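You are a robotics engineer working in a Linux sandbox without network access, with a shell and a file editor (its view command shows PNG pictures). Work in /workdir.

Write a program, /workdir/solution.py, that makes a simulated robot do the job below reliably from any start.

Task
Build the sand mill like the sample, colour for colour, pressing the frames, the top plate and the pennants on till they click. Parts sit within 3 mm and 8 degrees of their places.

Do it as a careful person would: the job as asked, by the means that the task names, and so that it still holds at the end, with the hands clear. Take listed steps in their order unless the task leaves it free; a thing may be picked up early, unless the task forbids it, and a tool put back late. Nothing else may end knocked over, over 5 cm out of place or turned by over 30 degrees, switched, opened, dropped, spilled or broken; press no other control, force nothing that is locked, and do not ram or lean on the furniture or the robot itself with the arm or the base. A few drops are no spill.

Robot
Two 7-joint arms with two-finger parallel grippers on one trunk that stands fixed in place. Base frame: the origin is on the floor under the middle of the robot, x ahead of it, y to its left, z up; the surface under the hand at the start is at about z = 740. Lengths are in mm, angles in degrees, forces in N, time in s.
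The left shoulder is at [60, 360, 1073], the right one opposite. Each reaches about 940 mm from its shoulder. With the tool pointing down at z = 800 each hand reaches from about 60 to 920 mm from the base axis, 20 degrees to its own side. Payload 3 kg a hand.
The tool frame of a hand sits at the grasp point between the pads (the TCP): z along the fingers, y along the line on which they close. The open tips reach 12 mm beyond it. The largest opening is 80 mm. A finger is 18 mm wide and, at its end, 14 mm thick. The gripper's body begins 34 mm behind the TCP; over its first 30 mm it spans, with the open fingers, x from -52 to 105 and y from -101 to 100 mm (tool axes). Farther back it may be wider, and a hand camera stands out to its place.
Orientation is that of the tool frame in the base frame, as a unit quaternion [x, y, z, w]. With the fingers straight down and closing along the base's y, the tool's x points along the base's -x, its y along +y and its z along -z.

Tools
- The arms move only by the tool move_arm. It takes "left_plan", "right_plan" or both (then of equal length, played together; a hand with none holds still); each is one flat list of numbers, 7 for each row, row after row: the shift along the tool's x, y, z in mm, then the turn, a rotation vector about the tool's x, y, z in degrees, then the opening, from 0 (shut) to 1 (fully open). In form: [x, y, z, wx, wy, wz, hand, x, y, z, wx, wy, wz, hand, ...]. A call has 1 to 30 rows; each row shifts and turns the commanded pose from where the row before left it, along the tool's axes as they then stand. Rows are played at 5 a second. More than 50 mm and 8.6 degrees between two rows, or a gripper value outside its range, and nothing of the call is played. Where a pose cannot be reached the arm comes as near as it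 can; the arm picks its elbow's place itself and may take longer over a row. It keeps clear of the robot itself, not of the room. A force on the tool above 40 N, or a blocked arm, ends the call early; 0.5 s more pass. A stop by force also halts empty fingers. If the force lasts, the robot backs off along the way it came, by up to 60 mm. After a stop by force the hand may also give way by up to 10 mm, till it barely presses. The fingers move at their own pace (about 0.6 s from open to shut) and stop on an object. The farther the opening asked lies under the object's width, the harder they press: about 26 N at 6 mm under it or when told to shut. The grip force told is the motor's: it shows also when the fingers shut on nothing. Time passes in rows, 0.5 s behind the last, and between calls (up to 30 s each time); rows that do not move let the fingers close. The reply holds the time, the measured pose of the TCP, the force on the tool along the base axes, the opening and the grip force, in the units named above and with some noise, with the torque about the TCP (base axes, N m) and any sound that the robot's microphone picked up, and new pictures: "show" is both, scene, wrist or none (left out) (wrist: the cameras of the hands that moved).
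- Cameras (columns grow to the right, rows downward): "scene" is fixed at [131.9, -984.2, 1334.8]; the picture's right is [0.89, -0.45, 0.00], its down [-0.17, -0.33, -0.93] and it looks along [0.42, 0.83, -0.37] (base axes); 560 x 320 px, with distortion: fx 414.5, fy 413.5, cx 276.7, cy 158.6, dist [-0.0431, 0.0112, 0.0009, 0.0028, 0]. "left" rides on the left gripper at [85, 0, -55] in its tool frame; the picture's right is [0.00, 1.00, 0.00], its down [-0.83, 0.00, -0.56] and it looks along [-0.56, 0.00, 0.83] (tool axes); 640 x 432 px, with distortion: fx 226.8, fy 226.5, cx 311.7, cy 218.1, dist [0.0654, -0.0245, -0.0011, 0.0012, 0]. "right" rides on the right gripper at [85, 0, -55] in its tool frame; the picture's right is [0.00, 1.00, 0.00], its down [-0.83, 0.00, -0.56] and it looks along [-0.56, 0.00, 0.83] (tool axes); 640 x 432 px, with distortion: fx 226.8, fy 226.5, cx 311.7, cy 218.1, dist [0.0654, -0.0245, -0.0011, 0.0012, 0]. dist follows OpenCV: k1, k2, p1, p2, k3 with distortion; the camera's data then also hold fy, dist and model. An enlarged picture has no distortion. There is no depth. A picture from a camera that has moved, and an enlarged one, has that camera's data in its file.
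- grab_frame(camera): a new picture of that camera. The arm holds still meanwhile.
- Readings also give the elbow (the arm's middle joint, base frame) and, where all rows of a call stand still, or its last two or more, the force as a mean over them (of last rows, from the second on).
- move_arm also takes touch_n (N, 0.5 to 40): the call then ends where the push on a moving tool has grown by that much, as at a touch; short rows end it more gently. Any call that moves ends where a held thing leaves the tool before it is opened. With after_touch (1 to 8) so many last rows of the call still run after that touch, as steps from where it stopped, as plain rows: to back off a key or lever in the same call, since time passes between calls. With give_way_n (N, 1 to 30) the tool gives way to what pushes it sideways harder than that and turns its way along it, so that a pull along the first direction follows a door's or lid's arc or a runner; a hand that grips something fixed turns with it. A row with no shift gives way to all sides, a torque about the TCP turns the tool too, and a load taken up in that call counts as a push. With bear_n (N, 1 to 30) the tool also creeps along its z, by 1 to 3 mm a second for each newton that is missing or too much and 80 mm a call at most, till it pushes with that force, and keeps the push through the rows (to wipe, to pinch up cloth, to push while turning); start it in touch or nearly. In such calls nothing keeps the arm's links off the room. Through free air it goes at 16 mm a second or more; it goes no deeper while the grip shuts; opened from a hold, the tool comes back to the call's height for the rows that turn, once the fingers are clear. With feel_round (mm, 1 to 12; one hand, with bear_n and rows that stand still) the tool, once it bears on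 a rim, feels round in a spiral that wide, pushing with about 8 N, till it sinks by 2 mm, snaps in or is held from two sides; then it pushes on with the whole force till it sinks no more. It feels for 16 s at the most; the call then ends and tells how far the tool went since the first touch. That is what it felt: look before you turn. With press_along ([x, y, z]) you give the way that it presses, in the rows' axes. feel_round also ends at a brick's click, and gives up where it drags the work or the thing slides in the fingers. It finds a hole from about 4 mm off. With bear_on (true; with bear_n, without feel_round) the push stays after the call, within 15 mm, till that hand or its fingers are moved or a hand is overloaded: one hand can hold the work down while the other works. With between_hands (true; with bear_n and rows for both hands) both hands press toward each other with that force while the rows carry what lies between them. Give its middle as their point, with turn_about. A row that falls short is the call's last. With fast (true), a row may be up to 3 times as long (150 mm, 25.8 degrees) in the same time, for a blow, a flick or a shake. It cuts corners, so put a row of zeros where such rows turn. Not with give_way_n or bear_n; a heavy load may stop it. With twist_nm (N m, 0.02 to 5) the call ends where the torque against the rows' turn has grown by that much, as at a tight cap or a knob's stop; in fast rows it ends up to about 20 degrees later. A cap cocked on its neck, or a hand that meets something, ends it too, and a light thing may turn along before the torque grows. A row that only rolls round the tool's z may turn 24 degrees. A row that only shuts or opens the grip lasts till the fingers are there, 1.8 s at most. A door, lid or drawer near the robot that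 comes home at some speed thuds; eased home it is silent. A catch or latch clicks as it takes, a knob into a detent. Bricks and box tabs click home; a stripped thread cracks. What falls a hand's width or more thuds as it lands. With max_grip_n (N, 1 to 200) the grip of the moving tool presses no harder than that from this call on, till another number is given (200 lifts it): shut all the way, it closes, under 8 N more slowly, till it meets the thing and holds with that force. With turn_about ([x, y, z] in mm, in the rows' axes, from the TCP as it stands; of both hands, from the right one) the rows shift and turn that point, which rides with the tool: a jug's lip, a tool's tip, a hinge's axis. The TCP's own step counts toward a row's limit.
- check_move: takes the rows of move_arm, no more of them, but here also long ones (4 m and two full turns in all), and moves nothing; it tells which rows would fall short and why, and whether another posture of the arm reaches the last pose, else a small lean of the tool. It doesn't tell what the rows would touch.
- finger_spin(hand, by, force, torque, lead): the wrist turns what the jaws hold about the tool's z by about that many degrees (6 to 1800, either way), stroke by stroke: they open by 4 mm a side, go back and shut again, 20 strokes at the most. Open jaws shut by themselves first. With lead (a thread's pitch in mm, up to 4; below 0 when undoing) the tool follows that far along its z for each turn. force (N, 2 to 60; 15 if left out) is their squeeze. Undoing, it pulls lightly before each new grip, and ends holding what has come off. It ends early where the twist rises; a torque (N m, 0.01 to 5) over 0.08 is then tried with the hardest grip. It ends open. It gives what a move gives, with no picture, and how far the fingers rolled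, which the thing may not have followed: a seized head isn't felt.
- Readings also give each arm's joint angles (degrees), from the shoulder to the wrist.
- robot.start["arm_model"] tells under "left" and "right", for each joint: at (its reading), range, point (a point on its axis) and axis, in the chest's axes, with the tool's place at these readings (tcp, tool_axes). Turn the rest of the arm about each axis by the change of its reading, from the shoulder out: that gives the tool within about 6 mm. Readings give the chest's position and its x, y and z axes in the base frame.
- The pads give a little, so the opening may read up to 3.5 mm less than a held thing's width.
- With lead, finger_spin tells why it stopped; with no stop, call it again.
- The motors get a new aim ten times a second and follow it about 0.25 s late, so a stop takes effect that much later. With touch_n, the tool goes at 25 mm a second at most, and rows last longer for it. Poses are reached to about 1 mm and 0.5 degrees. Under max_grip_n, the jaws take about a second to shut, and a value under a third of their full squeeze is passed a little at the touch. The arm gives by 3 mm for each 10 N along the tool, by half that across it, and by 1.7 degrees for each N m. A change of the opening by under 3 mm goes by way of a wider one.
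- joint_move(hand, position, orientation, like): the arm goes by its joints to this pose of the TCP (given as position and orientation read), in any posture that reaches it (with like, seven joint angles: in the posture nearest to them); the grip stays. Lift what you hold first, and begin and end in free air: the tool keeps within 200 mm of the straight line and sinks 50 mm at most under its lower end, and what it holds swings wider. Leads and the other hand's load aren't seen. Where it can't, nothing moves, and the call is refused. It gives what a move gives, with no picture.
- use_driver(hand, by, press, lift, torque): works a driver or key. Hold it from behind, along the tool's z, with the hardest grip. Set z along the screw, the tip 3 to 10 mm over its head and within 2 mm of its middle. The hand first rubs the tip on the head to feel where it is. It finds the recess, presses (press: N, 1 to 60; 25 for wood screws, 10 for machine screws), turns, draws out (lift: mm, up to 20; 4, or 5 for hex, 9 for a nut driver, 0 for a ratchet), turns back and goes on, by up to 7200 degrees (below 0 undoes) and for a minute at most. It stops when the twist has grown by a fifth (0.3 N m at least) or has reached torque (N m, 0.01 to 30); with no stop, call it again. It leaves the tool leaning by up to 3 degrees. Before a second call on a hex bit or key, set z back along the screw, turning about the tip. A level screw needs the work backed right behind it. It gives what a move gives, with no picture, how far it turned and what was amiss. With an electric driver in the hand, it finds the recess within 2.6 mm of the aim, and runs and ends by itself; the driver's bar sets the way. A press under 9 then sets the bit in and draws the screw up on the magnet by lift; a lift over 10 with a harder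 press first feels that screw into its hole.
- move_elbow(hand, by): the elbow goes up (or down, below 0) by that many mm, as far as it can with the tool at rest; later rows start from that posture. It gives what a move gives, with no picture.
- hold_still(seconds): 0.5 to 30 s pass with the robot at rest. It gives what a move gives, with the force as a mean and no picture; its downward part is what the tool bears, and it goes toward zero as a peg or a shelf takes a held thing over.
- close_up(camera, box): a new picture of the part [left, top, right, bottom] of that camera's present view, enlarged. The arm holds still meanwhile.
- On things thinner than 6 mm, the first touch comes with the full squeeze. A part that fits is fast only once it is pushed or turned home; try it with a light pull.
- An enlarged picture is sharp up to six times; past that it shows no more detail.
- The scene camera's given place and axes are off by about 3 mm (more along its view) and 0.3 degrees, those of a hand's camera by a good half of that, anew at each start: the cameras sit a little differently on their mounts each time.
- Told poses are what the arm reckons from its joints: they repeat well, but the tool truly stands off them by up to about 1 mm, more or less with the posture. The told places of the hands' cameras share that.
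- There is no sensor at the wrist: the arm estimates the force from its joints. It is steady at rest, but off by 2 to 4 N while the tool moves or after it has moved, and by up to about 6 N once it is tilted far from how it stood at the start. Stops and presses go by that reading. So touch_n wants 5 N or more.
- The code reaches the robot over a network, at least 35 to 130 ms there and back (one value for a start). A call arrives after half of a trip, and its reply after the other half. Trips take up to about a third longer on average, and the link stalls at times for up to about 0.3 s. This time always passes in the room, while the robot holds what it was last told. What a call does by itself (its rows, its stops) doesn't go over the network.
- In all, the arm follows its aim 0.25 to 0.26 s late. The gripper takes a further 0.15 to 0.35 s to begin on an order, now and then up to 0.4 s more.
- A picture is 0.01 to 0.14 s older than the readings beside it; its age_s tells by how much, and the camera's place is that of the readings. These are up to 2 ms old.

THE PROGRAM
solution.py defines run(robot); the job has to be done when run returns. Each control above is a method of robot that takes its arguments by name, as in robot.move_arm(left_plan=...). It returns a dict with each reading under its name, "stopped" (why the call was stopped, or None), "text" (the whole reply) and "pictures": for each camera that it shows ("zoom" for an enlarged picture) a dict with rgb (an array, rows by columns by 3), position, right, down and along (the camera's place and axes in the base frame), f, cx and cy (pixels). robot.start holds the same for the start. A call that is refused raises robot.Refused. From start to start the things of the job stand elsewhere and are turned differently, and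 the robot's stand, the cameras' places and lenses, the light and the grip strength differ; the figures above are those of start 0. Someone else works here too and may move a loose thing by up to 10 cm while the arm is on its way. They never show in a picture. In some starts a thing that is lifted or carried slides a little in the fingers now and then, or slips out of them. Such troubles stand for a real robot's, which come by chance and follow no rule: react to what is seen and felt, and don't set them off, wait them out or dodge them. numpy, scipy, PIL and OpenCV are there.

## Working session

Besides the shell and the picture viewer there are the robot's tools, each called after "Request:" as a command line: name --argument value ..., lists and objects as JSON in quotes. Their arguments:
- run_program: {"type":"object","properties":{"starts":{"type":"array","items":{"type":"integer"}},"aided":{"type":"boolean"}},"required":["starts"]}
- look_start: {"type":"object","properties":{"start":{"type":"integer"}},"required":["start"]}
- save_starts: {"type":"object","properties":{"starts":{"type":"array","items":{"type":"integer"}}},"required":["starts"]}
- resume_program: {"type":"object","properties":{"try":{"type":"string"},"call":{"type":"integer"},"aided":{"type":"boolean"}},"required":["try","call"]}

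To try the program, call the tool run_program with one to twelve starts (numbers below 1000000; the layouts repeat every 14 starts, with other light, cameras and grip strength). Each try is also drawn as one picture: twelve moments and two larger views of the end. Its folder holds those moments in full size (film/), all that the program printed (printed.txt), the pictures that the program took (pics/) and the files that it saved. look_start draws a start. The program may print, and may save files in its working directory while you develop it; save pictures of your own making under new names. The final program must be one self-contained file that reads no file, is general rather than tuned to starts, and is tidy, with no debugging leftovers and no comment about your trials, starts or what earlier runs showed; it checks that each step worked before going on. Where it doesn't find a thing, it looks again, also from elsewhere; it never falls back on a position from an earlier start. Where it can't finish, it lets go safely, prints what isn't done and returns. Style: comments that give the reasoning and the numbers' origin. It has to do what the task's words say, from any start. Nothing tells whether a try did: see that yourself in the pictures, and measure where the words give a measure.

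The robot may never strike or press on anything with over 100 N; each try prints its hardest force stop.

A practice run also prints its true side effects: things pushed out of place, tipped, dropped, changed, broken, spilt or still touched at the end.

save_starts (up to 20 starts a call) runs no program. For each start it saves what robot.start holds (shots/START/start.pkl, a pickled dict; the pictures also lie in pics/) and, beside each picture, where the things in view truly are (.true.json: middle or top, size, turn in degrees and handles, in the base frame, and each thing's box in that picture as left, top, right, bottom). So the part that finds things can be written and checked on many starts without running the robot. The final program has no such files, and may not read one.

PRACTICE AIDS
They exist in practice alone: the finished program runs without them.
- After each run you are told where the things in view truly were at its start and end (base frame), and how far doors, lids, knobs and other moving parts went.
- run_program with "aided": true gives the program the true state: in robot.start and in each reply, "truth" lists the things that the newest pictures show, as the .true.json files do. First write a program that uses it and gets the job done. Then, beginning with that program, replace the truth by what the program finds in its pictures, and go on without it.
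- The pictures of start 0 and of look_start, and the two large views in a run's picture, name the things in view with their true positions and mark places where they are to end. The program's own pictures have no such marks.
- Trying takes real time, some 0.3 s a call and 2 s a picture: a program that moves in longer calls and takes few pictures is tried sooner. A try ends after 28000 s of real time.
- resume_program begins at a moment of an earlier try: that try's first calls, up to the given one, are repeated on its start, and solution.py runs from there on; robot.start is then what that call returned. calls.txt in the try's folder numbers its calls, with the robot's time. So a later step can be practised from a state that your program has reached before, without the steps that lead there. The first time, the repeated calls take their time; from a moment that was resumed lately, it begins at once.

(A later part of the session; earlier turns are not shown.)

```bash
cd /workdir && cat src/h_job.py
```

```text
# ----------------------------------------------------------------------------------------------
# Building
# ----------------------------------------------------------------------------------------------

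Move = collections.namedtuple('Move', 'cost arm pick put held width slide seats')
EASY = 8                             # the cost of a pose with a lean of some 50 degrees and tight margins


def cheapest(costs, count):
    return [k for k in np.argsort(costs)[:count] if np.isfinite(costs[k])]


def hover_over(tool, relief, width):
    """A pose clear of the part, from which the fingers slide straight on to their places."""
    closing = tool[:3, 1]
    rise = unit(Z - closing * closing[2])
    height = max(35, relief.depth(tool[None], finger_points(0, width), 3)[0])
    return shift(min(height, 80) * rise / rise[2]) @ tool


def free_spots(relief, radius, near, shun):
    """A few places on the board, well apart, with the most room for a part of this radius and for fingers."""
    grid = np.mgrid[tuple(slice(low + 15, high - 15, 6) for low, high in BOARD.T)].reshape(2, -1).T
    room = cv2.distanceTransform(np.uint8(relief.tops < 1), cv2.DIST_L2, 5)[relief.cell(grid)]
    inset = np.abs(grid[:, None] - BOARD).min(axis=(1, 2))
    merit = (np.minimum(room - radius, 35) + 2 * np.minimum(np.minimum(room, inset) - radius, 0)
             - 0.03 * norm(grid - near[:2]) - 0.2 * np.maximum(grid[:, 1] + 30, 0))
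    for point in shun:
        merit -= np.maximum(170 - norm(grid - point[:2]), 0)
    chosen = []
    for k in np.argsort(-merit):
        if len(chosen) < 4 and merit[k] > merit.max() - 60 and all(norm(grid[k] - c) > 70 for c in chosen):
            chosen.append(grid[k])
    return chosen


def resting_poses(kind, spots, tilt):
    """The part, tilted by this angle and turned every way, touching the board at each spot."""
    tips = [turn(Y, tilt)]
    if tilt % 180 and kind.axis is None:
        tips = [turn(axis, s * tilt) for axis in (X, Y) for s in SIDES[len(kind.likes) - 1:]]
    yaws = [0] if kind.axis is Z and not tilt % 180 else range(0, 360 if tilt else 360 // len(kind.likes), 30)
    poses = []
    for spot, yaw, tip in itertools.product(spots, yaws, tips):
        T = turn(Z, yaw) @ tip @ shift(-kind.shape.centre)
        poses.append(shift(*spot, -apply(T, kind.shape.hull)[:, 2].min()) @ T)
    return poses


class Builder(Bench):

    # Choosing a move

    def moves_to(self, part, relief, goals, later, seats):
        """Ways to take the part to one of the goals; `later` is the cost still to come after each."""
        moves, grasps = [], grasps_of(part.kind)
        for arm in self.arms:
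            picks, pick_cost, slides = grasps.picks(relief, arm, part.kind, part.pose)
            pick_cost += grasps.dislikes * (1 + seats) + 0.7 * (arm is not self.arm)
            useful = cheapest(pick_cost.min(axis=0) + grasps.tilt_costs(part.kind, goals), 400 if seats else 40)
            if not useful:
                continue
            puts, put_cost = grasps.only(useful).costs(relief, arm, part.kind, goals)
            put_cost += np.reshape(later, (-1, 1, 1))
            puts, put_cost = puts.reshape(-1, len(useful), 4, 4), put_cost.reshape(-1, len(useful))
            for n, k in enumerate(useful):
                for i, j in itertools.product(cheapest(pick_cost[:, k], 5), cheapest(put_cost[:, n], 5)):
                    cost = pick_cost[i, k] + put_cost[j, n] + norm(turn_between(picks[i, k], puts[j, n])) / 300
                    moves.append(Move(cost, arm, picks[i, k], puts[j, n], inv(grasps.tools[k]), grasps.widths[k],
                                      slides[i, k], seats))
        return moves

    def onward_costs(self, kind, relief, poses, goals):
        """For each pose that a part might be in, the cost of the best move from there to a goal."""
        best, grasps = np.full(len(poses), np.inf), grasps_of(kind)
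        grasps = grasps.only(cheapest(grasps.tilt_costs(kind, poses) + grasps.tilt_costs(kind, goals)
                                      + grasps.dislikes, 300 if len(goals) == 1 else 60) or [0])
        for arm in self.arms:
            cost = grasps.costs(relief, arm, kind, goals)[1].min(axis=(0, 1)) + 2 * grasps.dislikes
            useful = cheapest(cost + grasps.tilt_costs(kind, poses), 30)
            if useful:
                picks = grasps.only(useful).costs(relief, arm, kind, poses)[1]
                best = np.minimum(best, (picks + cost[useful]).min(axis=(1, 2)))
        return best

    def pick_cost(self, part, relief):
        grasps = grasps_of(part.kind)
        return min((grasps.picks(relief, arm, part.kind, part.pose)[1] + grasps.dislikes).min()
                   for arm in self.arms)

    def relief_for(self, part, seated=(), gone=()):
        """What stands in the way of handling the part, once other parts are on the mill or gone."""
        things = {p: (p.kind.shape, p.place) for p in seated}
        if part.base.done:
            things[part.base] = part.base.thing
        return Relief(self.things(part, *things, *gone) + [things[p] for p in things if p is not part.base],
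                      [things[p] for p in things if p is part.base])

    def ahead_of(self, part):
        return [p for p in self.parts[:self.parts.index(part)] if not p.done]

    def ways_to_rest(self, part, spots):
        """Sets of poses in which to leave a part at the spots, each pose with the cost still to come.

        Upright is best.  The hand can tip a part by little more than a right angle, so one that lies
        upside down is first laid on its side, or, failing even that, just taken to where there is room.
        """
        kind, relief = part.kind, self.relief_for(part, self.ahead_of(part))
        upright = resting_poses(kind, spots, 0)
        later = np.minimum(self.onward_costs(kind, relief, upright, [part.place]), 30)
        yield upright, later + 5
        askew = resting_poses(kind, spots, 12)
        yield askew, np.full(len(askew), 20)
        better = upright
        for tilt, *others in filter(None, (kind.sides, kind.sides and (180, 168))):
            poses = resting_poses(kind, spots, tilt)
            later = np.minimum.reduce([self.onward_costs(kind, relief, poses, [part.place]),
                                       self.onward_costs(kind, relief, poses, better) + 8, [60] * len(poses)])
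            yield poses + [raised(T, 5) for T in poses], np.r_[later + 6, later + 11]
            for other in others:
                tipping = resting_poses(kind, spots, other)
                yield tipping, np.repeat(later + 11, len(tipping) // len(poses))
            better = poses

    def places_aside(self, part, near, shun=()):
        """Those ways to rest in which the part is wholly on the board and clear of other things."""
        shape, relief = part.kind.shape, Relief(self.things(part))
        for poses, later in self.ways_to_rest(part, free_spots(relief, shape.radius, near, shun)):
            poses = np.array(poses)
            clear = ((relief.depth(poses, shape.points[::5], 2) < 2)
                     & [floor_z(apply(T, shape.hull)).min() == 0 for T in poses])
            if clear.any():
                yield poses[clear], later[clear]

    def move_aside(self, part, rivals=(), shun=()):
        """The best move to a free spot, or one of the rival moves if that is better."""
        relief, moves = Relief(self.things(part)), list(rivals)
        fair = self.pick_cost(part, relief) + 2 * EASY
        for goals, later in self.places_aside(part, part.pose[:3, 3], shun) if fair < np.inf else ():
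            moves += self.moves_to(part, relief, goals, later, False)
            move = self.first_possible(part, [m for m in moves if m.cost < fair])
            if move:
                return move
            moves = [m for m in moves if m.cost >= fair]
        return self.first_possible(part, moves)

    def soon_shut_in(self, part):
        """Loose parts that will never again be in easy reach once this part is on the tower."""
        for other in self.loose():
            ahead = self.ahead_of(other)
            if part in ahead and other.shifts < 2 and norm(other.pose[:2, 3] - (TOWER_X, 0)) < 220:
                later = np.inf
                for count in range(len(ahead), ahead.index(part), -1):
                    if later > EASY and (count == len(ahead) or ahead[count].kind.clicks):
                        later = min(later, self.pick_cost(other, self.relief_for(other, ahead[:count])))
                if later > EASY and self.pick_cost(other, Relief(self.things(*self.loose()))) + 3 < later:
                    yield other

    def in_the_way(self, part, seats):
        """Loose parts whose going would make this one much easier to handle; the most telling first."""
        places = [part.pose, part.place][:1 + seats]
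        near = [p for p in self.loose() if p is not part and min(norm((p.pose - T)[:2, 3]) for T in places) < 200]

        def cost_without(*others):
            relief = self.relief_for(part, gone=others)
            return (min(80, self.pick_cost(part, relief))
                    + (seats and min(80, self.onward_costs(part.kind, relief, [part.place], [part.place])[0])))

        now = cost_without()
        least = cost_without(*near) if now > EASY else now
        if least > now - EASY:
            return []
        for other in sorted(near, key=lambda p: -norm((p.pose - part.pose)[:2, 3])):
            if cost_without(*set(near) - {other}) < least + (now - least) / 4:
                near.remove(other)
        return near

    def clearing_move(self, part, seats):
        for other in self.in_the_way(part, seats):
            move = other.shifts < 2 and self.move_aside(other, shun=[part.pose[:3, 3], other.pose[:3, 3]])
            if move:
                return other, move
        return None

    def next_move(self, part):
        """The move that best serves to get this part on the mill, and the part that is to make it."""
        for other in self.soon_shut_in(part) if part.kind.clicks else ():
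            mover, move = self.clearing_move(other, False) or (other, self.move_aside(other))
            if move:
                return mover, move
        relief = self.relief_for(part)
        moves = self.moves_to(part, relief, [part.place], [0], True)
        mover, move = part, self.first_possible(part, [m for m in moves if m.cost < 10 + 10 * part.shifts])
        if not move:
            mover, move = self.clearing_move(part, True) or (part, None)
        if not move and np.isfinite(self.onward_costs(part.kind, relief, [part.place], [part.place])[0]):
            move = self.move_aside(part, moves)
        if not move:
            raise Trouble('no grasp is within reach')
        return mover, move

    def first_possible(self, part, moves):
        """The cheapest move that has free ways and that the robot says it can make."""
        relief, without, refused = Relief(self.things()), Relief(self.things(part)), []

        def was_refused(arm, T):
            return any(arm is other and norm(T[:3, 3] - P[:3, 3]) < 12 and norm(turn_between(T, P)) < 12
                       for other, P in refused)

        for move in sorted(moves, key=first):
            arm = move.arm
            if len(refused) > 25:
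                break
            if was_refused(arm, move.pick) or was_refused(arm, move.put):
                continue
            self.use(arm)
            span = move.width + 2 * abs(move.slide)
            hover = hover_over(move.pick, relief, span)
            load = room_for(part.kind, move.held)
            if relief.depth(hover[None], arm.body, 0, PLATE_Z - 6)[0] > 0:
                continue
            there = relief.route(arm, arm.tool, hover, span + 2 * ROOMY_PLAY)
            onward = there and without.route(arm, hover, without.above(move.put, load), move.width, load)
            if not onward:
                refused.append((arm, move.put if there else move.pick))
                continue
            short = arm.short_at(there + [move.pick] + onward + [move.put])
            if short is None:
                return move
            refused.append((arm, move.put if short > len(there) else move.pick))
        return None

    # Carrying it out

    def holding(self):
        return self.load is not None and self.arm.gap > 0.8

    def pick_up(self, part, move):
        arm, kind, planned = self.arm, part.kind, part.pose
        relief, grasp = Relief(self.things(part)), inv(planned) @ move.pick
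        span = move.width + 2 * abs(move.slide)
        arm.opening = min(WIDEST, span + 2 * (TIGHT_PLAY if move.width < 6 and kind is not PENNANT else relief.play(move.pick, span)))
        lift = (hover_over(move.pick, Relief(self.things()), span) - move.pick)[:3, 3]
        self.travel(shift(lift) @ move.pick)
        self.measure(part)
        if part.pose is None or not close_to(kind, part.pose, planned, 7, 7):
            raise Trouble('it has moved')
        tool = alike(kind, part.pose, planned) @ grasp
        tips = apply(tool, finger_points(move.width, arm.opening))
        tool = raised(tool, np.clip((floor_z(tips) + 0.8 - tips[:, 2]).max(), 0, 3))
        arm.go(shift(lift) @ tool)
        arm.go(shift(0.1 * lift) @ tool, step=10, touch_n=10)
        arm.go(tool)
        self.load, self.held, part.pose = part, move.held, None
        for gap in (*np.arange(span - 8, move.width, -12), 0):
            arm.open_to(gap)
        if not self.holding() or abs(arm.gap - move.width) > 4:
            self.let_go(move.width, lift)
            raise Trouble('the fingers missed it')
        arm.go(shift(lift) @ tool, step=12)
        self.measure_held()

    def let_go(self, width, lift=None):
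        """Opens the fingers and draws them away; the part is taken to stay where it is."""
        arm, part = self.arm, self.load
        arm.go(arm.tool)                             # eases off any push
        play = Relief(self.things()).play(arm.tool, width)
        part.pose, self.load = arm.tool @ self.held, None
        part.last_seen = part.pose[:3, 3]
        arm.open_to(width + 2 * play)
        arm.go(hover_over(arm.tool, Relief(self.things()), width) if lift is None else shift(lift) @ arm.tool,
               step=15)

    def times_heard(self, sound):
        return sum(arm.heard.count(sound) for arm in self.arms)

    def joints_open(self):
        """How many of the joints that were pressed are open now, by the sounds of their shutting and opening."""
        return sum(p.pressed for p in self.parts) - self.times_heard('snap') + self.times_heard('pop')

    def lower(self, kind, target):
        """Feels the held part down into its seat, but not so far that it clicks; says whether it is in."""
        arm = self.arm
        inside = kind.entry / 2 + 0.3 if kind.clicks else min(kind.entry - 1.7, 5.3)
        arm.go(raised(target, kind.entry + 5), step=15, touch_n=10)
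        arm.go(raised(target, kind.entry + 2))
        while True:
            above = (arm.tool - target)[2, 3]
            if arm.lag > (1.3 if above < inside else 2) or above < (inside if kind.clicks else -4):
                return above < inside
            arm.nudge(0, 0, -1 if kind.clicks else -np.clip(above / 5, 1.2, 2.5))

    def seat(self, part, move):
        """A part that catches on a rim is lifted and tried a little aside; dragging it would pop joints."""
        arm, kind, target = self.arm, part.kind, move.put
        for offset in ((0, 0), (1.7, 0), (-1.7, 0), (0, 1.7), (0, -1.7), (3.4, 0), (-3.4, 0)):
            self.travel(target)
            self.measure_held()
            self.measure_base(part.base)
            place = alike(kind, part.place, move.put @ self.held)
            target = place @ inv(self.held)
            if kind is WHEEL:                        # share the room between the walls with the fingers
                along = inv(self.held)[0, 3]
                target = shift(-np.sign(along) * np.clip(abs(along) - 11.5, 0, 3.5) / 2 * place[:3, 0]) @ target
            hand = np.vstack([arm.body, finger_points(arm.gap + 1)])
            if self.relief_for(part).depth(raised(target, 3)[None], hand, 0)[0] > 0 and (
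                    norm(turn_between(target, move.put)) > 5 or norm((target - move.put)[:3, 3]) > 5):
                raise Trouble('it has slipped too far in the fingers')
            if self.lower(kind, shift(apply(turn(Z, heading(target[:3, 0])), (*offset, 0))) @ target):
                part.done = True
                self.let_go(arm.gap)
                part.pose = part.place if kind.axis is None else place
                return self.check(part, 2.7, 7)
            arm.go(raised(target, kind.entry + 15), step=10)
        raise Trouble('it would not go into its seat')

    def check(self, part, distance, degrees):
        """Looks whether a part sits in its place within these bounds."""
        kind, others = part.kind, self.things(part)
        view = self.arm.look_at(*part.thing, 10)
        T = fit(view, kind.shape, part.colours, part.pose, others,
                (1, 1, 0.3, 0.5, 0.5, 10) if kind is PENNANT else (5, 5, 1, 5, 5, 5))
        score = support(view, kind.shape, part.colours, T, others)
        if score is not None and not (score > LIKELY and close_to(kind, T, part.place, distance, degrees)):
            part.done, part.pose = False, T if score > LIKELY else None
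            raise Trouble('it does not sit right')

    def reach(self, options):
        """Takes an empty hand to the cheapest of these (cost, arm, pose, opening) that it can get to."""
        relief = Relief(self.things())
        for _, arm, tool, opening in (options[k] for k in cheapest([o[0] for o in options], 30)):
            self.use(arm)
            route = relief.route(arm, arm.tool, tool, opening)
            if route and arm.short_at(route) is None:
                arm.opening = opening
                arm.go(*route)
                return tool
        raise Trouble('it is out of reach for pressing')

    def bear_down(self, part, depth):
        """Creeps down till it clicks; says whether it did.

        A click takes about 4 N.  The push ends at 12 N, or at 8 N on a pennant, which levers on the tower.
        """
        snaps, lowest = self.times_heard('snap'), self.arm.tool[2, 3] - depth
        while self.arm.lag < (4 if part.kind is PENNANT else 6) and self.arm.tool[2, 3] > lowest:
            self.arm.nudge(0, 0, -0.7)
            if self.times_heard('snap') > snaps:
                return True
        return False

    def press(self, part):
        """Presses on a part with the fingertips.  Were it gripped, its jump at the click could jerk the
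        joints below open."""
        presses, relief, options = presses_of(part.kind), self.relief_for(part), []
        for arm in self.arms:
            tools, cost = (a[0] for a in presses.costs(relief, arm, part.kind, [part.pose]))
            options += [(cost[i, k] + presses.dislikes[k] + norm(turn_between(arm.tool, tools[i, k])) / 100
                         + (arm is not self.arm), arm, raised(tools[i, k], 30), presses.widths[k])
                        for i, k in np.ndindex(cost.shape)]
        hover = self.reach(options)
        self.arm.go(raised(hover, -20), step=15, touch_n=10)
        self.arm.go(raised(hover, -25))
        part.pressed |= self.bear_down(part, 9) or self.joints_open() < 0
        self.arm.go(hover, step=15)

    def press_from_front(self, part):
        """Presses on a part that is built over: a frame gripped by its walls, the plate on its ends."""
        relief, options = Relief(self.things()), []
        points = [(0, -25, 28)] if part.kind is PLATE else [(0, -22, 15), (0, -22, 41)]
        for arm, point, side, lean in itertools.product(self.arms, points, SIDES, (60, 71)):
            tool = part.pose @ hand_pose(point, 90 * side, lean * side)
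            if relief.depth(tool[None], arm.body, 0)[0] < 0:
                before = shift(0, -45, 0) @ tool
                options.append((relief.costs(arm, before[None], 70)[0], arm, before, WIDEST))
        before = self.reach(options)
        arm, tool = self.arm, shift(0, 45, 0) @ before
        arm.go(tool, step=10, touch_n=10)
        if part.kind is FRAME:
            arm.open_to(0)
        self.bear_down(part, 9)
        arm.go(arm.tool)
        arm.open_to(WIDEST)
        arm.go(tool, before, step=10)

    def shut_joints(self):
        """A joint that has popped open clicks again only under a push on its own part, so all are tried."""
        for part in self.parts:
            if part.pressed and self.joints_open() > 0:
                self.attempt(part, self.press if part is self.top() or part.kind is PENNANT
                             else self.press_from_front)

    def set_down(self, part, put, held):
        self.travel(put)
        self.measure_held()
        tool = put @ held @ inv(alike(part.kind, self.held, held))
        hand = np.vstack([self.arm.body, finger_points(self.arm.gap + 2 * TIGHT_PLAY)])
        relief = Relief(self.things())
        if relief.depth(tool[None], hand, 0)[0] > 8:  # it has slipped, and the hand cannot make up for that
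            tool = put
        points = np.vstack([hand, apply(self.held, part.kind.shape.hull)])
        tool = raised(tool, min(40, relief.depth(tool[None], points, 0)[0] + 0.5))
        self.arm.go(raised(tool, 6), step=15, touch_n=10)
        self.arm.go(tool, step=3)
        self.let_go(self.arm.gap)
        part.shifts += 1
        self.measure(part)

    def carry_out(self, part, move):
        self.pick_up(part, move)
        if move.seats:
            self.seat(part, move)
        else:
            self.set_down(part, move.put, move.held)

    def recover(self):
        """Lifts the hand clear and empties it, on a free spot if it still holds something."""
        arm, part, relief = self.arm, self.load, Relief(self.things())
        arm.wait(1)
        arm.play([T for T in (raised(arm.tool, height) for height in (10, 20, 30))
                  if relief.depth(T[None], arm.body, 0, PLATE_Z - 6)[0] < 10] or [arm.tool])
        if self.holding():
            grasp = Grasps([(inv(self.held), arm.gap, 0)])
            for goals, later in self.places_aside(part, arm.tool[:3, 3]):
                puts, cost = grasp.costs(relief, arm, part.kind, goals)
                for k in cheapest((cost + later[:, None, None]).ravel(), 3):
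                    if self.holding():
                        with contextlib.suppress(Trouble):
                            return self.set_down(part, puts.reshape(-1, 4, 4)[k], self.held)
        if self.load:
            part.last_seen, self.load = arm.tool[:3, 3], None
            arm.open_to(arm.gap + 10)

    # The whole job

    def attempt(self, part, step):
        """Does one step with a part; if it goes wrong, leaves the hand empty and clear."""
        try:
            step(part)
            return True
        except Trouble as trouble:
            print(f'{part}: {trouble}')
            part.troubles[str(trouble)] += 1
            with contextlib.suppress(Trouble):
                self.recover()
            return False

    def advance(self, part):
        if part.pose is None:
            self.search(part)
        if not part.done and close_to(part.kind, part.pose, part.place, 2.5, 6):   # it has fallen into place
            part.done, part.pose = True, part.place if part.kind.axis is None else part.pose
        if not part.done:
            self.carry_out(*self.next_move(part))
        elif not part.finished:
            self.press(part)
            if not part.pressed:
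                raise Trouble('it did not click')

    def inspect(self):
        """Looks whether the parts that only lie on the mill have stayed there.  Says whether all have."""
        lying = [p for p in self.parts if p.done and not p.pressed]
        with contextlib.suppress(Trouble):
            self.go_to_lookout(BEFORE_MILL)
            for part in lying:
                with contextlib.suppress(Trouble):
                    self.check(part, 6, 12)          # from so far off, only a knock shows
        return all(p.done for p in lying)

    def next_part(self):
        return next((p for p in self.parts if p.base.done and not p.finished and not p.given_up), None)

    def build(self):
        self.find_foot()
        self.survey()
        for part in self.parts:
            if part.pose is None:
                self.attempt(part, self.search)
        pops = 0
        for _ in range(150):
            part = self.next_part()
            if part is None and self.inspect():
                break
            if part and not self.attempt(part, self.advance):
                self.look_round(part)
                self.inspect()
            if self.times_heard('pop') > pops:
                pops = self.times_heard('pop')
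                self.shut_joints()
        self.use(None)

    def left_undone(self):
        return ([f'the {p} is not {"pressed home" if p.done else "in its place"}' for p in self.parts if not p.finished]
                + ['a joint of the tower has popped open'] * (self.joints_open() > 0))


def run(robot):
    builder = Builder(robot)
    try:
        builder.build()
    except (Trouble, robot.Refused) as trouble:
        print('Stopped:', trouble)
        if builder.arm:
            with contextlib.suppress(Trouble, robot.Refused):
                builder.recover()
    undone = builder.left_undone()
    print('Not done: ' + '; '.join(undone) if undone else 'The sand mill is built.')
```

```bash
cd /workdir && cat runs/022_start10/log.txt | cut -c1-260; cat runs/022_start10/calls.txt | tail -32 | cut -c1-200; cat runs/022_start10/printed.txt
```

```text
[0s c0 p0] foot mounts [-1.9  0.4  1.9] [ 2.3 -0.4 -1.7]
[678s c4 p0]   heard snap
[685s c13 p0]   press blue frame left [-20. -24.  64.] yaw91 pitch60 roll0 calls 9 z64.5/lag5.7/F[-1  2 15] z64.5/lag6.4/F[ 0  2 17]
[692s c18 p1]   check white pan [ 0.8  0.9 -0.3] [1.4 0.2 0.2] s0.91
[692s c19 p2]   check purple pail [ 1.4  1.5 -0.2] [-0.6  0.8  0. ] s0.75
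[692s c20 p3]   check yellow wheel [0.8 0.7 0.4] [-0.   0.1  0.8] s0.76
[692s c21 p4]   check pink wheel [ 1.2 -0.5  0.6] [-0.   0.   0.8] s0.54
[692s c22 p5]   check orange wheel [1.4 0.2 1. ] [-0.   0.1  0.5] s0.91
[692s c23 p6]   check yellow hopper [ 0.5  0.7 -1.1] [ 0.1 -0.  -0. ] s0.85
[692s c24 p7]   check green sieve [ 0.5  0.  -0.3] [-0.1 -0.1  0. ] s0.93
[696s c25 p7] !! The sand mill is built.
[696s c25 p7] END cpu 2
543 661.4 s move_arm
544 662.2 s move_arm
545 663.0 s move_arm
546 663.7 s move_arm
547 664.5 s move_arm
548 665.3 s move_arm
549 666.3 s move_arm
550 666.8 s check_move
551 673.3 s move_arm
552 675.6 s move_arm
553 677.5 s move_arm
554 678.3 s move_arm
555 679.1 s move_arm
556 679.9 s move_arm
557 680.7 s move_arm
558 681.5 s move_arm
559 682.2 s move_arm
560 683.0 s move_arm
561 683.8 s move_arm
562 684.6 s move_arm
563 685.4 s move_arm
564 686.7 s move_arm
565 688.5 s move_arm
566 691.6 s move_arm
567 691.7 s close_up
568 691.9 s close_up
569 692.0 s close_up
570 692.2 s close_up
571 692.3 s close_up
572 692.5 s close_up
573 692.6 s close_up
574 696.1 s move_arm
```

```bash
cd /workdir && cat src/e_arm.py src/g_bench.py
```

```text
# ----------------------------------------------------------------------------------------------
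# The arms
# ----------------------------------------------------------------------------------------------

CAMERA = pose(np.array([(0, 1, 0), (-0.8271, 0, -0.5621), (-0.5621, 0, 0.8271)]).T, (85, 0, -55))
WIDEST = 80
FINGER = Shape([prism([(4, -40), (27, -40), (26, -20), (15, -3), (14, 12), (0, 12), (0, -4), (4, -5)],
                      -10, 10, axis=0)])
PALM = Shape([block((-20, 21), (-101, 101), (-60, -33.5))], spacing=20)
# The left gripper in its tool frame, as measured with the other hand's camera: palm, the box behind
# it, camera, camera rod, knob, cable and wrist.  The right gripper is its mirror image.
BODY = [np.array([[(18, -102, z), (middle, 0, z), (end, y, z), (-end, y, z), (-middle, 0, z), (-18, -102, z)]
                  for z, middle, end, y in ((-100, 31, 27, 97), (-34, 19, 18, 100))]),
        block((-52, -20), (-16, 16), (-83, -43)), apply(CAMERA, block((-13, 13), (-13, 13), (-24, 0))),
        prism([(-102, 28), (-92, 28), (-69, 84), (-80, 84)], -5, 5, axis=1),
        block((-35, 35), (0, 89), (-143, -102)), block((-6, 6), (-104, 0), (-126, -82)),
        lathe([(45, -165), (45, -95)], sides=12)]
BODY_POINTS = surface_points(triangles_of(BODY), 8)


class Trouble(Exception):
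    """A step did not go as planned."""


def hand_pose(position, yaw, lean=0):
    """Fingers down, the camera looking towards `yaw`; a lean points the fingers that way, too."""
    return shift(position) @ turn(Z, yaw) @ turn(Y, 180 - lean)


def raised(T, height):
    return shift(0, 0, height) @ T


def between(A, B, step, degrees):
    """Poses from after A up to B, at most so far apart."""
    count = int(max(norm(B[:3, 3] - A[:3, 3]) / step, norm(turn_between(A, B)) / degrees)) + 1
    return [blend(A, B, (k + 1) / count) for k in range(count)]


def plan_rows(poses, gap):
    return [float(number) for A, B in zip(poses, poses[1:])
            for number in (*(inv(A) @ B)[:3, 3], *turn_between(A, B), min(1, gap / WIDEST))]


class PadEdges:
    """Those edges of the black pads that the hand's camera sees, in the form that `fit` takes."""

    def __init__(self, gap):
        lines = np.array([[(9, 9.45, -2.7), (9, 9.45, 9.1)], [(9, 3, 10.6), (9, 8.7, 10.6)],
                          [(-9, 2, -4.2), (-9, 5.5, -4.2)]]) + (0, gap / 2, 0)
        lines = np.vstack([lines, lines * (1, -1, 1)])
        self.edge = np.vstack([np.linspace(a, b, 20) for a, b in lines])
        self.tangent = np.repeat(unit(lines[:, 1] - lines[:, 0]), 20, axis=0)
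        self.length, self.centre = np.ones(len(self.edge)), np.zeros(3)

    def edges_seen(self, eye):
        return np.arange(len(self.edge)), True


class Arm:
    """One arm with its gripper and camera.  All poses are in the work frame."""

    def __init__(self, robot, side, work):
        self.robot, self.side, self.work = robot, side, work
        self.reading = dict(robot.start)
        self.lens = robot.start['pictures'][side]
        self.mount, self.gains = CAMERA, np.ones(3)
        self.mirror = 1 if side == 'left' else -1
        self.body = BODY_POINTS * (1, self.mirror, 1)
        self.aim, self.opening = self.tool, WIDEST   # what the arm was last told
        self.heard = ''                              # all sounds so far
        model = robot.start['arm_model'][side]
        self.shoulder_in_base = np.add(robot.start['chest position'], model['point'][1])
        # The arms mirror each other, so their last joints count in opposite senses.
        self.sense = -np.sign(np.dot(model['axis'][6], model['tool_axes'][2]))
        self.twist_range = sorted(self.sense * np.array(model['range'][6]))

    def read(self, name):
        return np.array(self.reading[f'{self.side}_{name}'], float)

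    @property
    def tool(self):
        rotation = Rotation.from_quat(self.read('orientation')).as_matrix()
        return inv(self.work) @ pose(rotation, self.read('position'))

    @property
    def gap(self):
        return float(self.read('finger_gap'))

    @property
    def lag(self):
        """How far the tool is held up over its aim: 1 mm for about 2 N, and steadier than the told force."""
        return (self.tool - self.aim)[2, 3]

    @property
    def shoulder(self):
        return apply(inv(self.work), self.shoulder_in_base)

    @property
    def rest(self):
        """A pose close before the shoulder, where the hand is out of the other arm's way."""
        return inv(self.work) @ hand_pose(self.shoulder_in_base * (1, 0.95, 1) + (210, 0, 7), 0)

    # Reach

    def lowest_at(self, positions):
        """Near the shoulder the hand stays as high as at rest, since the elbow folds no farther."""
        return self.rest[2, 3] - 350 * ramp(norm((positions - self.shoulder)[:, :2]), 290, 430)

    def inward(self, positions, axes):
        """The wrist sits 88 mm to one side of the tool's axis: the side towards the shoulder."""
        back = unit((self.shoulder - positions + 207 * axes) * (1, 1, 0))
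        return unit(back - axes * np.sum(back * axes, axis=-1, keepdims=True))

    def twist(self, tools):
        """About the last joint's angle in these poses, anticlockwise as seen from above."""
        inward = self.inward(tools[..., :3, 3], tools[..., :3, 2])
        x, y = (np.sum(tools[..., :3, k] * inward, axis=-1) for k in (0, 1))
        middle = np.mean(self.twist_range)
        return middle + wrap(np.degrees(np.arctan2(y, x)) - middle)

    def posture(self, tools):
        """How awkward each pose is (infinite if out of reach), and points along wrist and forearm.

        By the arm model, the wrist is 207 mm behind the TCP, the forearm 393 and the upper arm 327 long.
        """
        axes = tools[:, :3, 2]
        inward = self.inward(tools[:, :3, 3], axes)
        flange = tools[:, :3, 3] - 207 * axes
        wrist = flange + 88 * inward
        span, outward = norm(wrist - self.shoulder), unit(wrist - self.shoulder)
        cosine = np.clip((span ** 2 + 393 ** 2 - 327 ** 2) / (2 * span * 393), -1, 1)[:, None]
        forearm = outward * cosine - unit(Z - outward * outward[:, 2:]) * np.sqrt(1 - cosine ** 2)
        bent_back = np.degrees(np.arcsin(np.sum(forearm * inward, axis=1)))
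        spare = np.ptp(self.twist_range) / 2 - np.abs(self.twist(tools) - np.mean(self.twist_range))
        cost = 4 * ramp(span, 680, 712) ** 2 + 2 * ramp(spare, 35, 8) + ramp(spare, 160, 0) / 2
        cost[(span > 712) | (spare < 8) | (bent_back > 15)] = np.inf
        bulge = 70 * self.mirror * np.cross(inward, axes)        # the forearm holds the wrist from one side
        return cost, np.stack([flange, wrist - 200 * forearm]
                              + [wrist - k * forearm + side for k in (0, 90) for side in (0, bulge)], 1)

    def way(self, A, B):
        """Poses from after A to B on a straight line, turning the way that the last joint allows."""
        twists = self.twist(A), self.twist(B)
        count = int(max(abs(twists[1] - twists[0]), angle(A[:3, 2], B[:3, 2])) / 40) + 1
        poses = []
        for share in np.arange(1, count) / count:
            position, axis = ((A + share * (B - A))[:3, k] for k in (3, 2))
            axis = unit(axis)
            x = apply(turn(axis, -np.interp(share, (0, 1), twists)), self.inward(position, axis))
            poses.append(pose(np.c_[x, np.cross(axis, x), axis], position))
        return poses + [B]

    def short_at(self, poses):
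        """Asks the robot about a run of poses; gives the index of the first that it cannot reach."""
        rows = plan_rows([self.aim] + poses[:30], self.opening)
        try:
            text = self.robot.check_move(**{f'{self.side}_plan': rows})['text']
        except self.robot.Refused:
            return None
        short = re.search(r'fall short: row (\d+)', text)
        return int(short[1]) - 1 if short else None

    # Moving

    def take(self, reply):
        self.reading.update(reply)
        self.heard += str(reply.get('heard') or '')

    def play(self, poses, **options):
        """Moves through the poses, one to a row.  Gives the reason if it ended early."""
        for k in range(0, len(poses), 30):
            rows = plan_rows([self.aim] + poses[k:k + 30], self.opening)
            reply = self.robot.move_arm(**{f'{self.side}_plan': rows}, **options)
            self.take(reply)
            if reply['stopped'] or 'out of reach' in reply['text']:
                self.aim = self.tool
                return reply['stopped'] or 'out of reach'
            self.aim = poses[k:k + 30][-1]
        return None

    def go(self, *poses, step=40, **options):
        """Moves through free air, easing into the last pose."""
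        rows = [T for A, B in zip((self.aim, *poses), poses) if not np.allclose(A, B, atol=1e-3)
                for T in between(A, B, step, 8)] or [self.aim]
        rows[-1:] = between(([self.aim] + rows)[-2], rows[-1], 20, 4)
        ended = self.play(rows, **options)
        if ended:
            raise Trouble(ended)
        self.aim = self.tool                         # so that small errors do not add up

    def nudge(self, *vector):
        """Shifts the aim while in touch with something; the arm then acts as a spring."""
        ended = self.play([shift(*vector) @ self.aim])
        if ended:
            raise Trouble(ended)

    def open_to(self, gap):
        self.opening = min(gap, WIDEST)
        ended = self.play([self.aim] * 2)
        if ended:
            raise Trouble(ended)

    def wait(self, seconds):
        self.take(self.robot.hold_still(seconds=seconds))

    # Looking

    def look(self, points):
        """An enlarged picture of the part of the camera's view in which these points lie."""
        tool = self.tool
        seen = apply(inv(tool @ self.mount), points)
        flat = np.clip(seen[:, :2] / np.maximum(seen[:, 2:], 10), -1.4, 1.4)
        k1, k2 = self.lens.get('dist', (0, 0))[:2]
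        flat *= np.polyval((k2, k1, 1), norm(flat) ** 2)[:, None]
        pixels = flat * self.lens['f'] + (self.lens['cx'], self.lens['cy'])
        size = np.array(self.lens['rgb'].shape[1::-1])
        half = np.clip(np.ptp(pixels, axis=0), size / 6, size) / 2     # sharp up to six times
        middle = np.clip((pixels.min(axis=0) + pixels.max(axis=0)) / 2, half, size - half)
        box = [int(v) for v in (*(middle - half), *(middle + half))]
        reply = self.robot.close_up(camera=self.side, box=box)
        self.take(reply)
        hand = [(FINGER, tool @ turn(Z, a) @ shift(0, self.gap / 2, 0)) for a in (0, 180)]
        return View(reply['pictures']['zoom'], tool @ self.mount, self.gains, hand + [(PALM, tool)])

    def look_at(self, shape, T, margin):
        corners = apply(T, shape.hull)
        return self.look(np.vstack([corners + margin * s * axis for s in SIDES for axis in (X, Y, Z)]))

    def calibrate(self):
        """The camera sits up to 3 mm off its stated place; the pads in its picture tell by how much."""
        pads, tool = PadEdges(self.gap), self.tool
        view = self.look(apply(tool, np.vstack([pads.edge * 1.15 + 6 * s * Z for s in SIDES])))
        view.hand = []
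        seen = fit(view, pads, ('black',), tool, (), (3, 3, 3, 0.001, 0.001, 0.001),
                   (6, 5, 3, 2, 1.2, 0.8, 0.5))
        error = (inv(tool) @ seen)[:3, 3]
        if support(view, pads, ('black',), seen) > 0.5:
            self.mount = shift(-error) @ self.mount

    def balance(self, view):
        """Takes out the camera's colour cast by the grey of the board."""
        board = view.rgb[view.outline([(BOARDS, pose())]) > 0]
        if len(board) > 5000:
            grey = np.median(board, axis=0) / BOARD_GREY
            self.gains = np.clip(self.gains * grey.mean() / grey, 0.75, 1.3)


# ----------------------------------------------------------------------------------------------
# Knowing where everything is
# ----------------------------------------------------------------------------------------------

BOARD_LEVEL = 740 - TABLE_Z                          # in the base frame: the board lies on the table
# Places to look from: position of the TCP, yaw and lean.  The first three show the whole board,
# the others look round and over the mill.
LOOKOUTS = [((-190, -108, 285), 90, 8), ((0, -115, 285), 90, 10), ((190, -108, 285), 90, 8),
            ((-170, 20, 230), 40, 10), ((60, -90, 300), 100, 15), ((-60, -150, 200), 90, 0),
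            ((230, -130, 200), 90, 0), ((-230, -130, 200), 90, 0)]
BEFORE_MILL = ((-5, -130, 290), 90, 30)


class Part:
    def __init__(self, kind, colours, base=None, seat=(0, 0, 0)):
        self.kind, self.colours = kind, tuple(colours.split())
        self.base, self.seat = base, shift(seat)     # the part that it goes on, and where on it
        self.pose = None                             # None while it is unknown or in a hand
        self.last_seen = np.zeros(3)
        self.done = False                            # whether it is in its seat,
        self.pressed = False                         # and has clicked there if it is of a kind that does
        self.shifts = 0                              # how often it has been set aside
        self.troubles = collections.Counter()

    def __str__(self):
        return f'{self.colours[-1]} {self.kind.name}'

    @property
    def finished(self):
        return self.done and (self.pressed or not self.kind.clicks)

    @property
    def given_up(self):
        return max(self.troubles.values(), default=0) >= 4 or sum(self.troubles.values()) + self.shifts >= 16

    @property
    def thing(self):
        return self.kind.shape, self.pose

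    @property
    def looks(self):
        return self.kind.shape, self.colours, self.pose

    @property
    def design(self):
        """Its place on a foot that stands at the origin."""
        return self.base.design @ self.seat if self.base else pose()

    @property
    def place(self):
        return (self.base.pose if self.base.done else self.base.place) @ self.seat


def mill_parts():
    """The foot, then the parts in an order in which each can still be lowered into its place."""
    foot = base = Part(FOOT, 'teal')
    parts = [foot, Part(PAN, 'white', foot, (TOWER_X, 0, 4.4)), Part(PAIL, 'purple', foot, (RING_X, 0, 4.4))]
    seat = (TOWER_X, 0, FOOT_TOP)
    for frame_colour, wheel_colour in (('blue', 'yellow'), ('red', 'pink'), ('green', 'orange')):
        base, seat = Part(FRAME, frame_colour, base, seat), (0, 0, FRAME_HEIGHT)
        parts += [base, Part(WHEEL, wheel_colour, base, (0, 0, 29))]
    plate = Part(PLATE, 'white', base, seat)
    hopper = Part(HOPPER, 'yellow', plate, (0, 0, 1))
    return (parts + [plate, hopper, Part(SIEVE, 'green', hopper, (0, 0, 33.2))]
            + [Part(PENNANT, 'white red', plate, (44 * a, 0, 10)) for a in (1, -1)])


class Bench:
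    """The two arms and what is known of the things before them.  One arm works at a time."""

    def __init__(self, robot):
        self.arms = [Arm(robot, side, shift(0, 0, BOARD_LEVEL)) for side in ('left', 'right')]
        self.arm = None
        self.foot, *self.parts = mill_parts()
        self.sample = [(p.kind.shape, shift(SAMPLE_AT) @ p.design) for p in (self.foot, *self.parts)]
        self.load = None                             # the part in the hand, and its pose in the tool frame
        self.held = None

    def things(self, *but):
        return FIXTURES + self.sample + [p.thing for p in (self.foot, *self.parts)
                                         if p.pose is not None and p not in but]

    def loose(self):
        return [p for p in self.parts if not p.done and p.pose is not None]

    def top(self):
        """The highest part so far on the tower's axis."""
        return [p for p in (self.foot, *self.parts) if p.done and p.kind not in (PAN, PAIL, WHEEL, PENNANT)][-1]

    def travel(self, goal):
        """Takes the empty hand to the goal, or a loaded one to a safe height over it."""
        relief, load = Relief(self.things()), ()
        if self.load:
            load = room_for(self.load.kind, self.held)
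            goal = relief.above(goal, load)
        route = relief.route(self.arm, self.arm.tool, goal, self.arm.opening, load)
        if route is None:
            raise Trouble('no free way')
        self.arm.go(*route, step=30 if self.load else 45)

    def use(self, arm):
        if self.arm not in (None, arm):
            self.travel(self.arm.rest)
        self.arm = arm

    def find_foot(self):
        """Sets the work frame on the bare foot; the sample's foot is too built over to pass for it."""
        for arm in self.arms:
            arm.calibrate()
        for yaw in (None, 0, 35, -35):
            finds = [(0, None)]
            for arm in self.arms:
                if yaw is not None:
                    arm.go(hand_pose(arm.rest[:3, 3], yaw, 15))
                wide = arm.look(apply(arm.tool @ CAMERA, [(-200, -200, 100), (200, 200, 100)]))
                for spot in spots(wide, 'teal', [])[:3]:
                    view = arm.look_at(FOOT.shape, shift(spot - FOOT.shape.centre), 45)
                    finds.append(recognise(view, FOOT, self.foot.colours, spot, [], [(0,)], 60))
            score, found = max(finds, key=first)
            if score > LIKELY:
                self.centre_on(found)
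                self.foot.done = True
                for arm in self.arms:
                    arm.go(arm.rest)
                return
        raise Trouble('the foot of the mill was not found')

    def centre_on(self, foot):
        for arm in self.arms:
            arm.work = arm.work @ shift(*foot[:2, 3], 0) @ turn(Z, heading(foot[:3, 0]))
            arm.aim = arm.tool
        self.foot.pose = pose()

    def go_to_lookout(self, lookout):
        position, yaw, lean = lookout
        for back in (0, 30, 60, 90):
            T = hand_pose(position - back * Y, yaw, lean + back / 10)
            cost, arm = min(((arm.posture(T[None])[0][0] + (arm is not self.arm), arm)
                             for arm in self.arms), key=first)
            if cost < 3.5:
                break
        self.use(arm)
        arm.opening = WIDEST
        self.travel(T)

    def strip(self, x):
        """A picture of the table's whole depth, round this x."""
        return self.arm.look([(x + 130 * a, y, z) for a in SIDES for y, z in ((-180, -12), (180, 60))])

    def survey(self):
        """Measures the foot once more from nearer by, reads the sample and finds the loose parts."""
        self.go_to_lookout(LOOKOUTS[1])
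        view = self.arm.look_at(FOOT.shape, pose(), 15)
        score, found = recognise(view, FOOT, self.foot.colours, FOOT.shape.centre, [], [(0,)], 15)
        if score > LIKELY:
            self.centre_on(found)
        for k in (1, 0, 2) if self.arm is self.arms[0] else (1, 2, 0):
            x = LOOKOUTS[k][0][0]
            self.go_to_lookout(LOOKOUTS[k])
            if (self.arm.gains == 1).all():
                self.arm.balance(self.strip(x))
            if k == 2:
                self.read_sample()
            self.scan(x)

    def read_sample(self):
        """Gives the frames and the wheels their order by the colours seen on the sample."""
        view = self.arm.look(np.add(SAMPLE_AT, [(-80, -40, 0), (80, 40, PLATE_Z), (80, -40, PLATE_Z)]))
        for kind in (FRAME, WHEEL):
            parts = [p for p in self.parts if p.kind is kind]
            looks = [(p.colours, p.pose, p.last_seen) for p in parts]
            shown = np.zeros((3, 3))
            for level, part in enumerate(parts):
                points = apply(shift(SAMPLE_AT) @ part.design, kind.shape.points[::3])
                pixels = view.project(points[view.in_sight(points, self.sample)])
                if len(pixels):
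                    shown[level] = [sample(view.tint(look[0]), pixels[None]).mean() for look in looks]
            order = max(itertools.permutations(range(3)), key=lambda o: shown[range(3), o].sum())
            for part, k in zip(parts, order):
                part.colours, part.pose, part.last_seen = looks[k]

    def identify(self, view, parts, near, reach):
        """Which of these parts is near this point?  Toppled poses are tried only if others fail."""
        best = (0, None, None)
        for groups in (UPRIGHT, TOPPLED):
            if best[0] < SURE:
                for part in {p.kind: p for p in parts[::-1]}.values():
                    found = recognise(view, part.kind, part.colours, near, self.things(part), groups, reach)
                    best = max(best, (*found, part), key=first)
        return best

    def try_spot(self, view, parts, spot):
        """Takes the pose of whichever of these parts a close look shows to be at the spot."""
        score, T, part = self.identify(view, parts, spot, 35)
        if score > 0.2:
            close = self.arm.look_at(part.kind.shape, T, 14)
            score, T, part = self.identify(close, parts if score < LIKELY else [part],
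                                           apply(T, part.kind.shape.centre), 12)
            if score > LIKELY and not any(p.kind is part.kind and p.pose is not None
                                          and close_to(p.kind, p.pose, T, 10, 181) for p in self.parts):
                part.pose, part.last_seen = T, T[:3, 3]

    def scan(self, x):
        """On a strip of the table, forgets the parts that have gone and looks for all missing ones."""
        view = self.strip(x)
        for part in self.loose():
            if abs(part.pose[0, 3] - x) < 120:
                score = support(view, *part.looks, self.things(part))
                if score is not None and score < LIKELY:
                    self.measure(part)
        for colour in [*PLASTICS, 'white']:
            tried = []
            while len(tried) < 5:
                missing = [p for p in self.parts if p.pose is None and colour in p.colours]
                fresh = [s for s in (spots(view, colour, self.things()) if missing else [])
                         if on_table(s) and abs(s[0] - x) < 150 and all(norm(s - t) > 25 for t in tried)]
                if not fresh:
                    break
                tried.append(fresh[0])
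                self.try_spot(view, missing, fresh[0])

    def look_on_mill(self, part):
        top = self.top()
        spot = np.array([TOWER_X, 0, apply(top.pose, top.kind.shape.hull)[:, 2].max() + 10])
        self.go_to_lookout((spot + (0, -50, 80), 90, 10))
        self.try_spot(self.arm.look_at(FRAME.shape, shift(spot - FRAME.shape.centre), 40), [part], spot)

    def look_from(self, lookout):
        with contextlib.suppress(Trouble):
            self.go_to_lookout(lookout)
            self.scan(lookout[0][0] + 200 * np.cos(np.radians(lookout[1])))

    def look_round(self, part):
        """Looks over the whole board again, first where this part was; others may have moved, too."""
        for lookout in sorted(LOOKOUTS[:3], key=lambda l: abs(l[0][0] - part.last_seen[0])):
            self.look_from(lookout)

    def search(self, part):
        """Looks for a part that the look round the board has not shown: on the mill, then from elsewhere."""
        with contextlib.suppress(Trouble):
            self.look_on_mill(part)
        for lookout in LOOKOUTS[3:] + LOOKOUTS[:3]:
            if part.pose is None:
                self.look_from(lookout)
        if part.pose is None:
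            raise Trouble('it was not found')

    def measure(self, part):
        """Takes a loose part's pose afresh from close by; forgets it if the part is not there."""
        kind, others = part.kind, self.things(part)
        view = self.arm.look_at(*part.thing, 10)
        score, T = settle(view, kind, part.colours, fit(view, kind.shape, part.colours, part.pose, others),
                          others)
        if score < SURE:
            near = apply(part.pose, kind.shape.centre)
            score, T = max((score, T), self.identify(view, [part], near, 15)[:2], key=first)
        part.pose = T if score > LIKELY else None

    def measure_held(self):
        """Takes the pose of the part in the hand, where it may have slid or swung between the pads.

        The distance of a thin pennant is hard to see, so there a pose near the known one is favoured.
        """
        part, tool = self.load, self.arm.tool
        shape, guess = part.kind.shape, tool @ self.held
        view = self.arm.look_at(shape, guess, 6)
        options = [(0.12 * (part.kind is PENNANT), fit(view, shape, part.colours, guess, (), UNMOVED)),
                   (0, fit(view, shape, part.colours, guess, (), (5, 5, 5, 5, 5, 5)))]
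        if likeness(view, part.kind, part.colours, options[1][1]) < SURE:
            swings = [(tool @ turn(Y, a) @ turn(Z, b) @ self.held)[:3, :3]
                      for a in range(-48, 49, 6) for b in (-10, 0, 10)]
            guesses = sweep(view, shape, part.colours, apply(guess, shape.centre), swings, 18)
            options += [(-0.05, T) for T in best_fits(view, shape, part.colours, guesses[:8], ())[:1]]
        self.held = inv(tool) @ max(options, key=lambda o: o[0] + (support(view, shape, part.colours, o[1]) or 0))[1]

    def measure_base(self, base):
        """Takes the pose of the part of the mill that is to be built on."""
        others = self.things(base) + ([(self.load.kind.shape, self.arm.tool @ self.held)] if self.load else [])
        view = self.arm.look_at(*base.thing, 6)
        T = fit(view, base.kind.shape, base.colours, base.pose, others, (5, 5, 0.5, 0.05, 0.05, 3),
                (3, 2.5, 2, 1.2, 0.8, 0.6))
        if (support(view, base.kind.shape, base.colours, T, others) or 0) > LIKELY:
            base.pose = levelled(base.kind, T)
```

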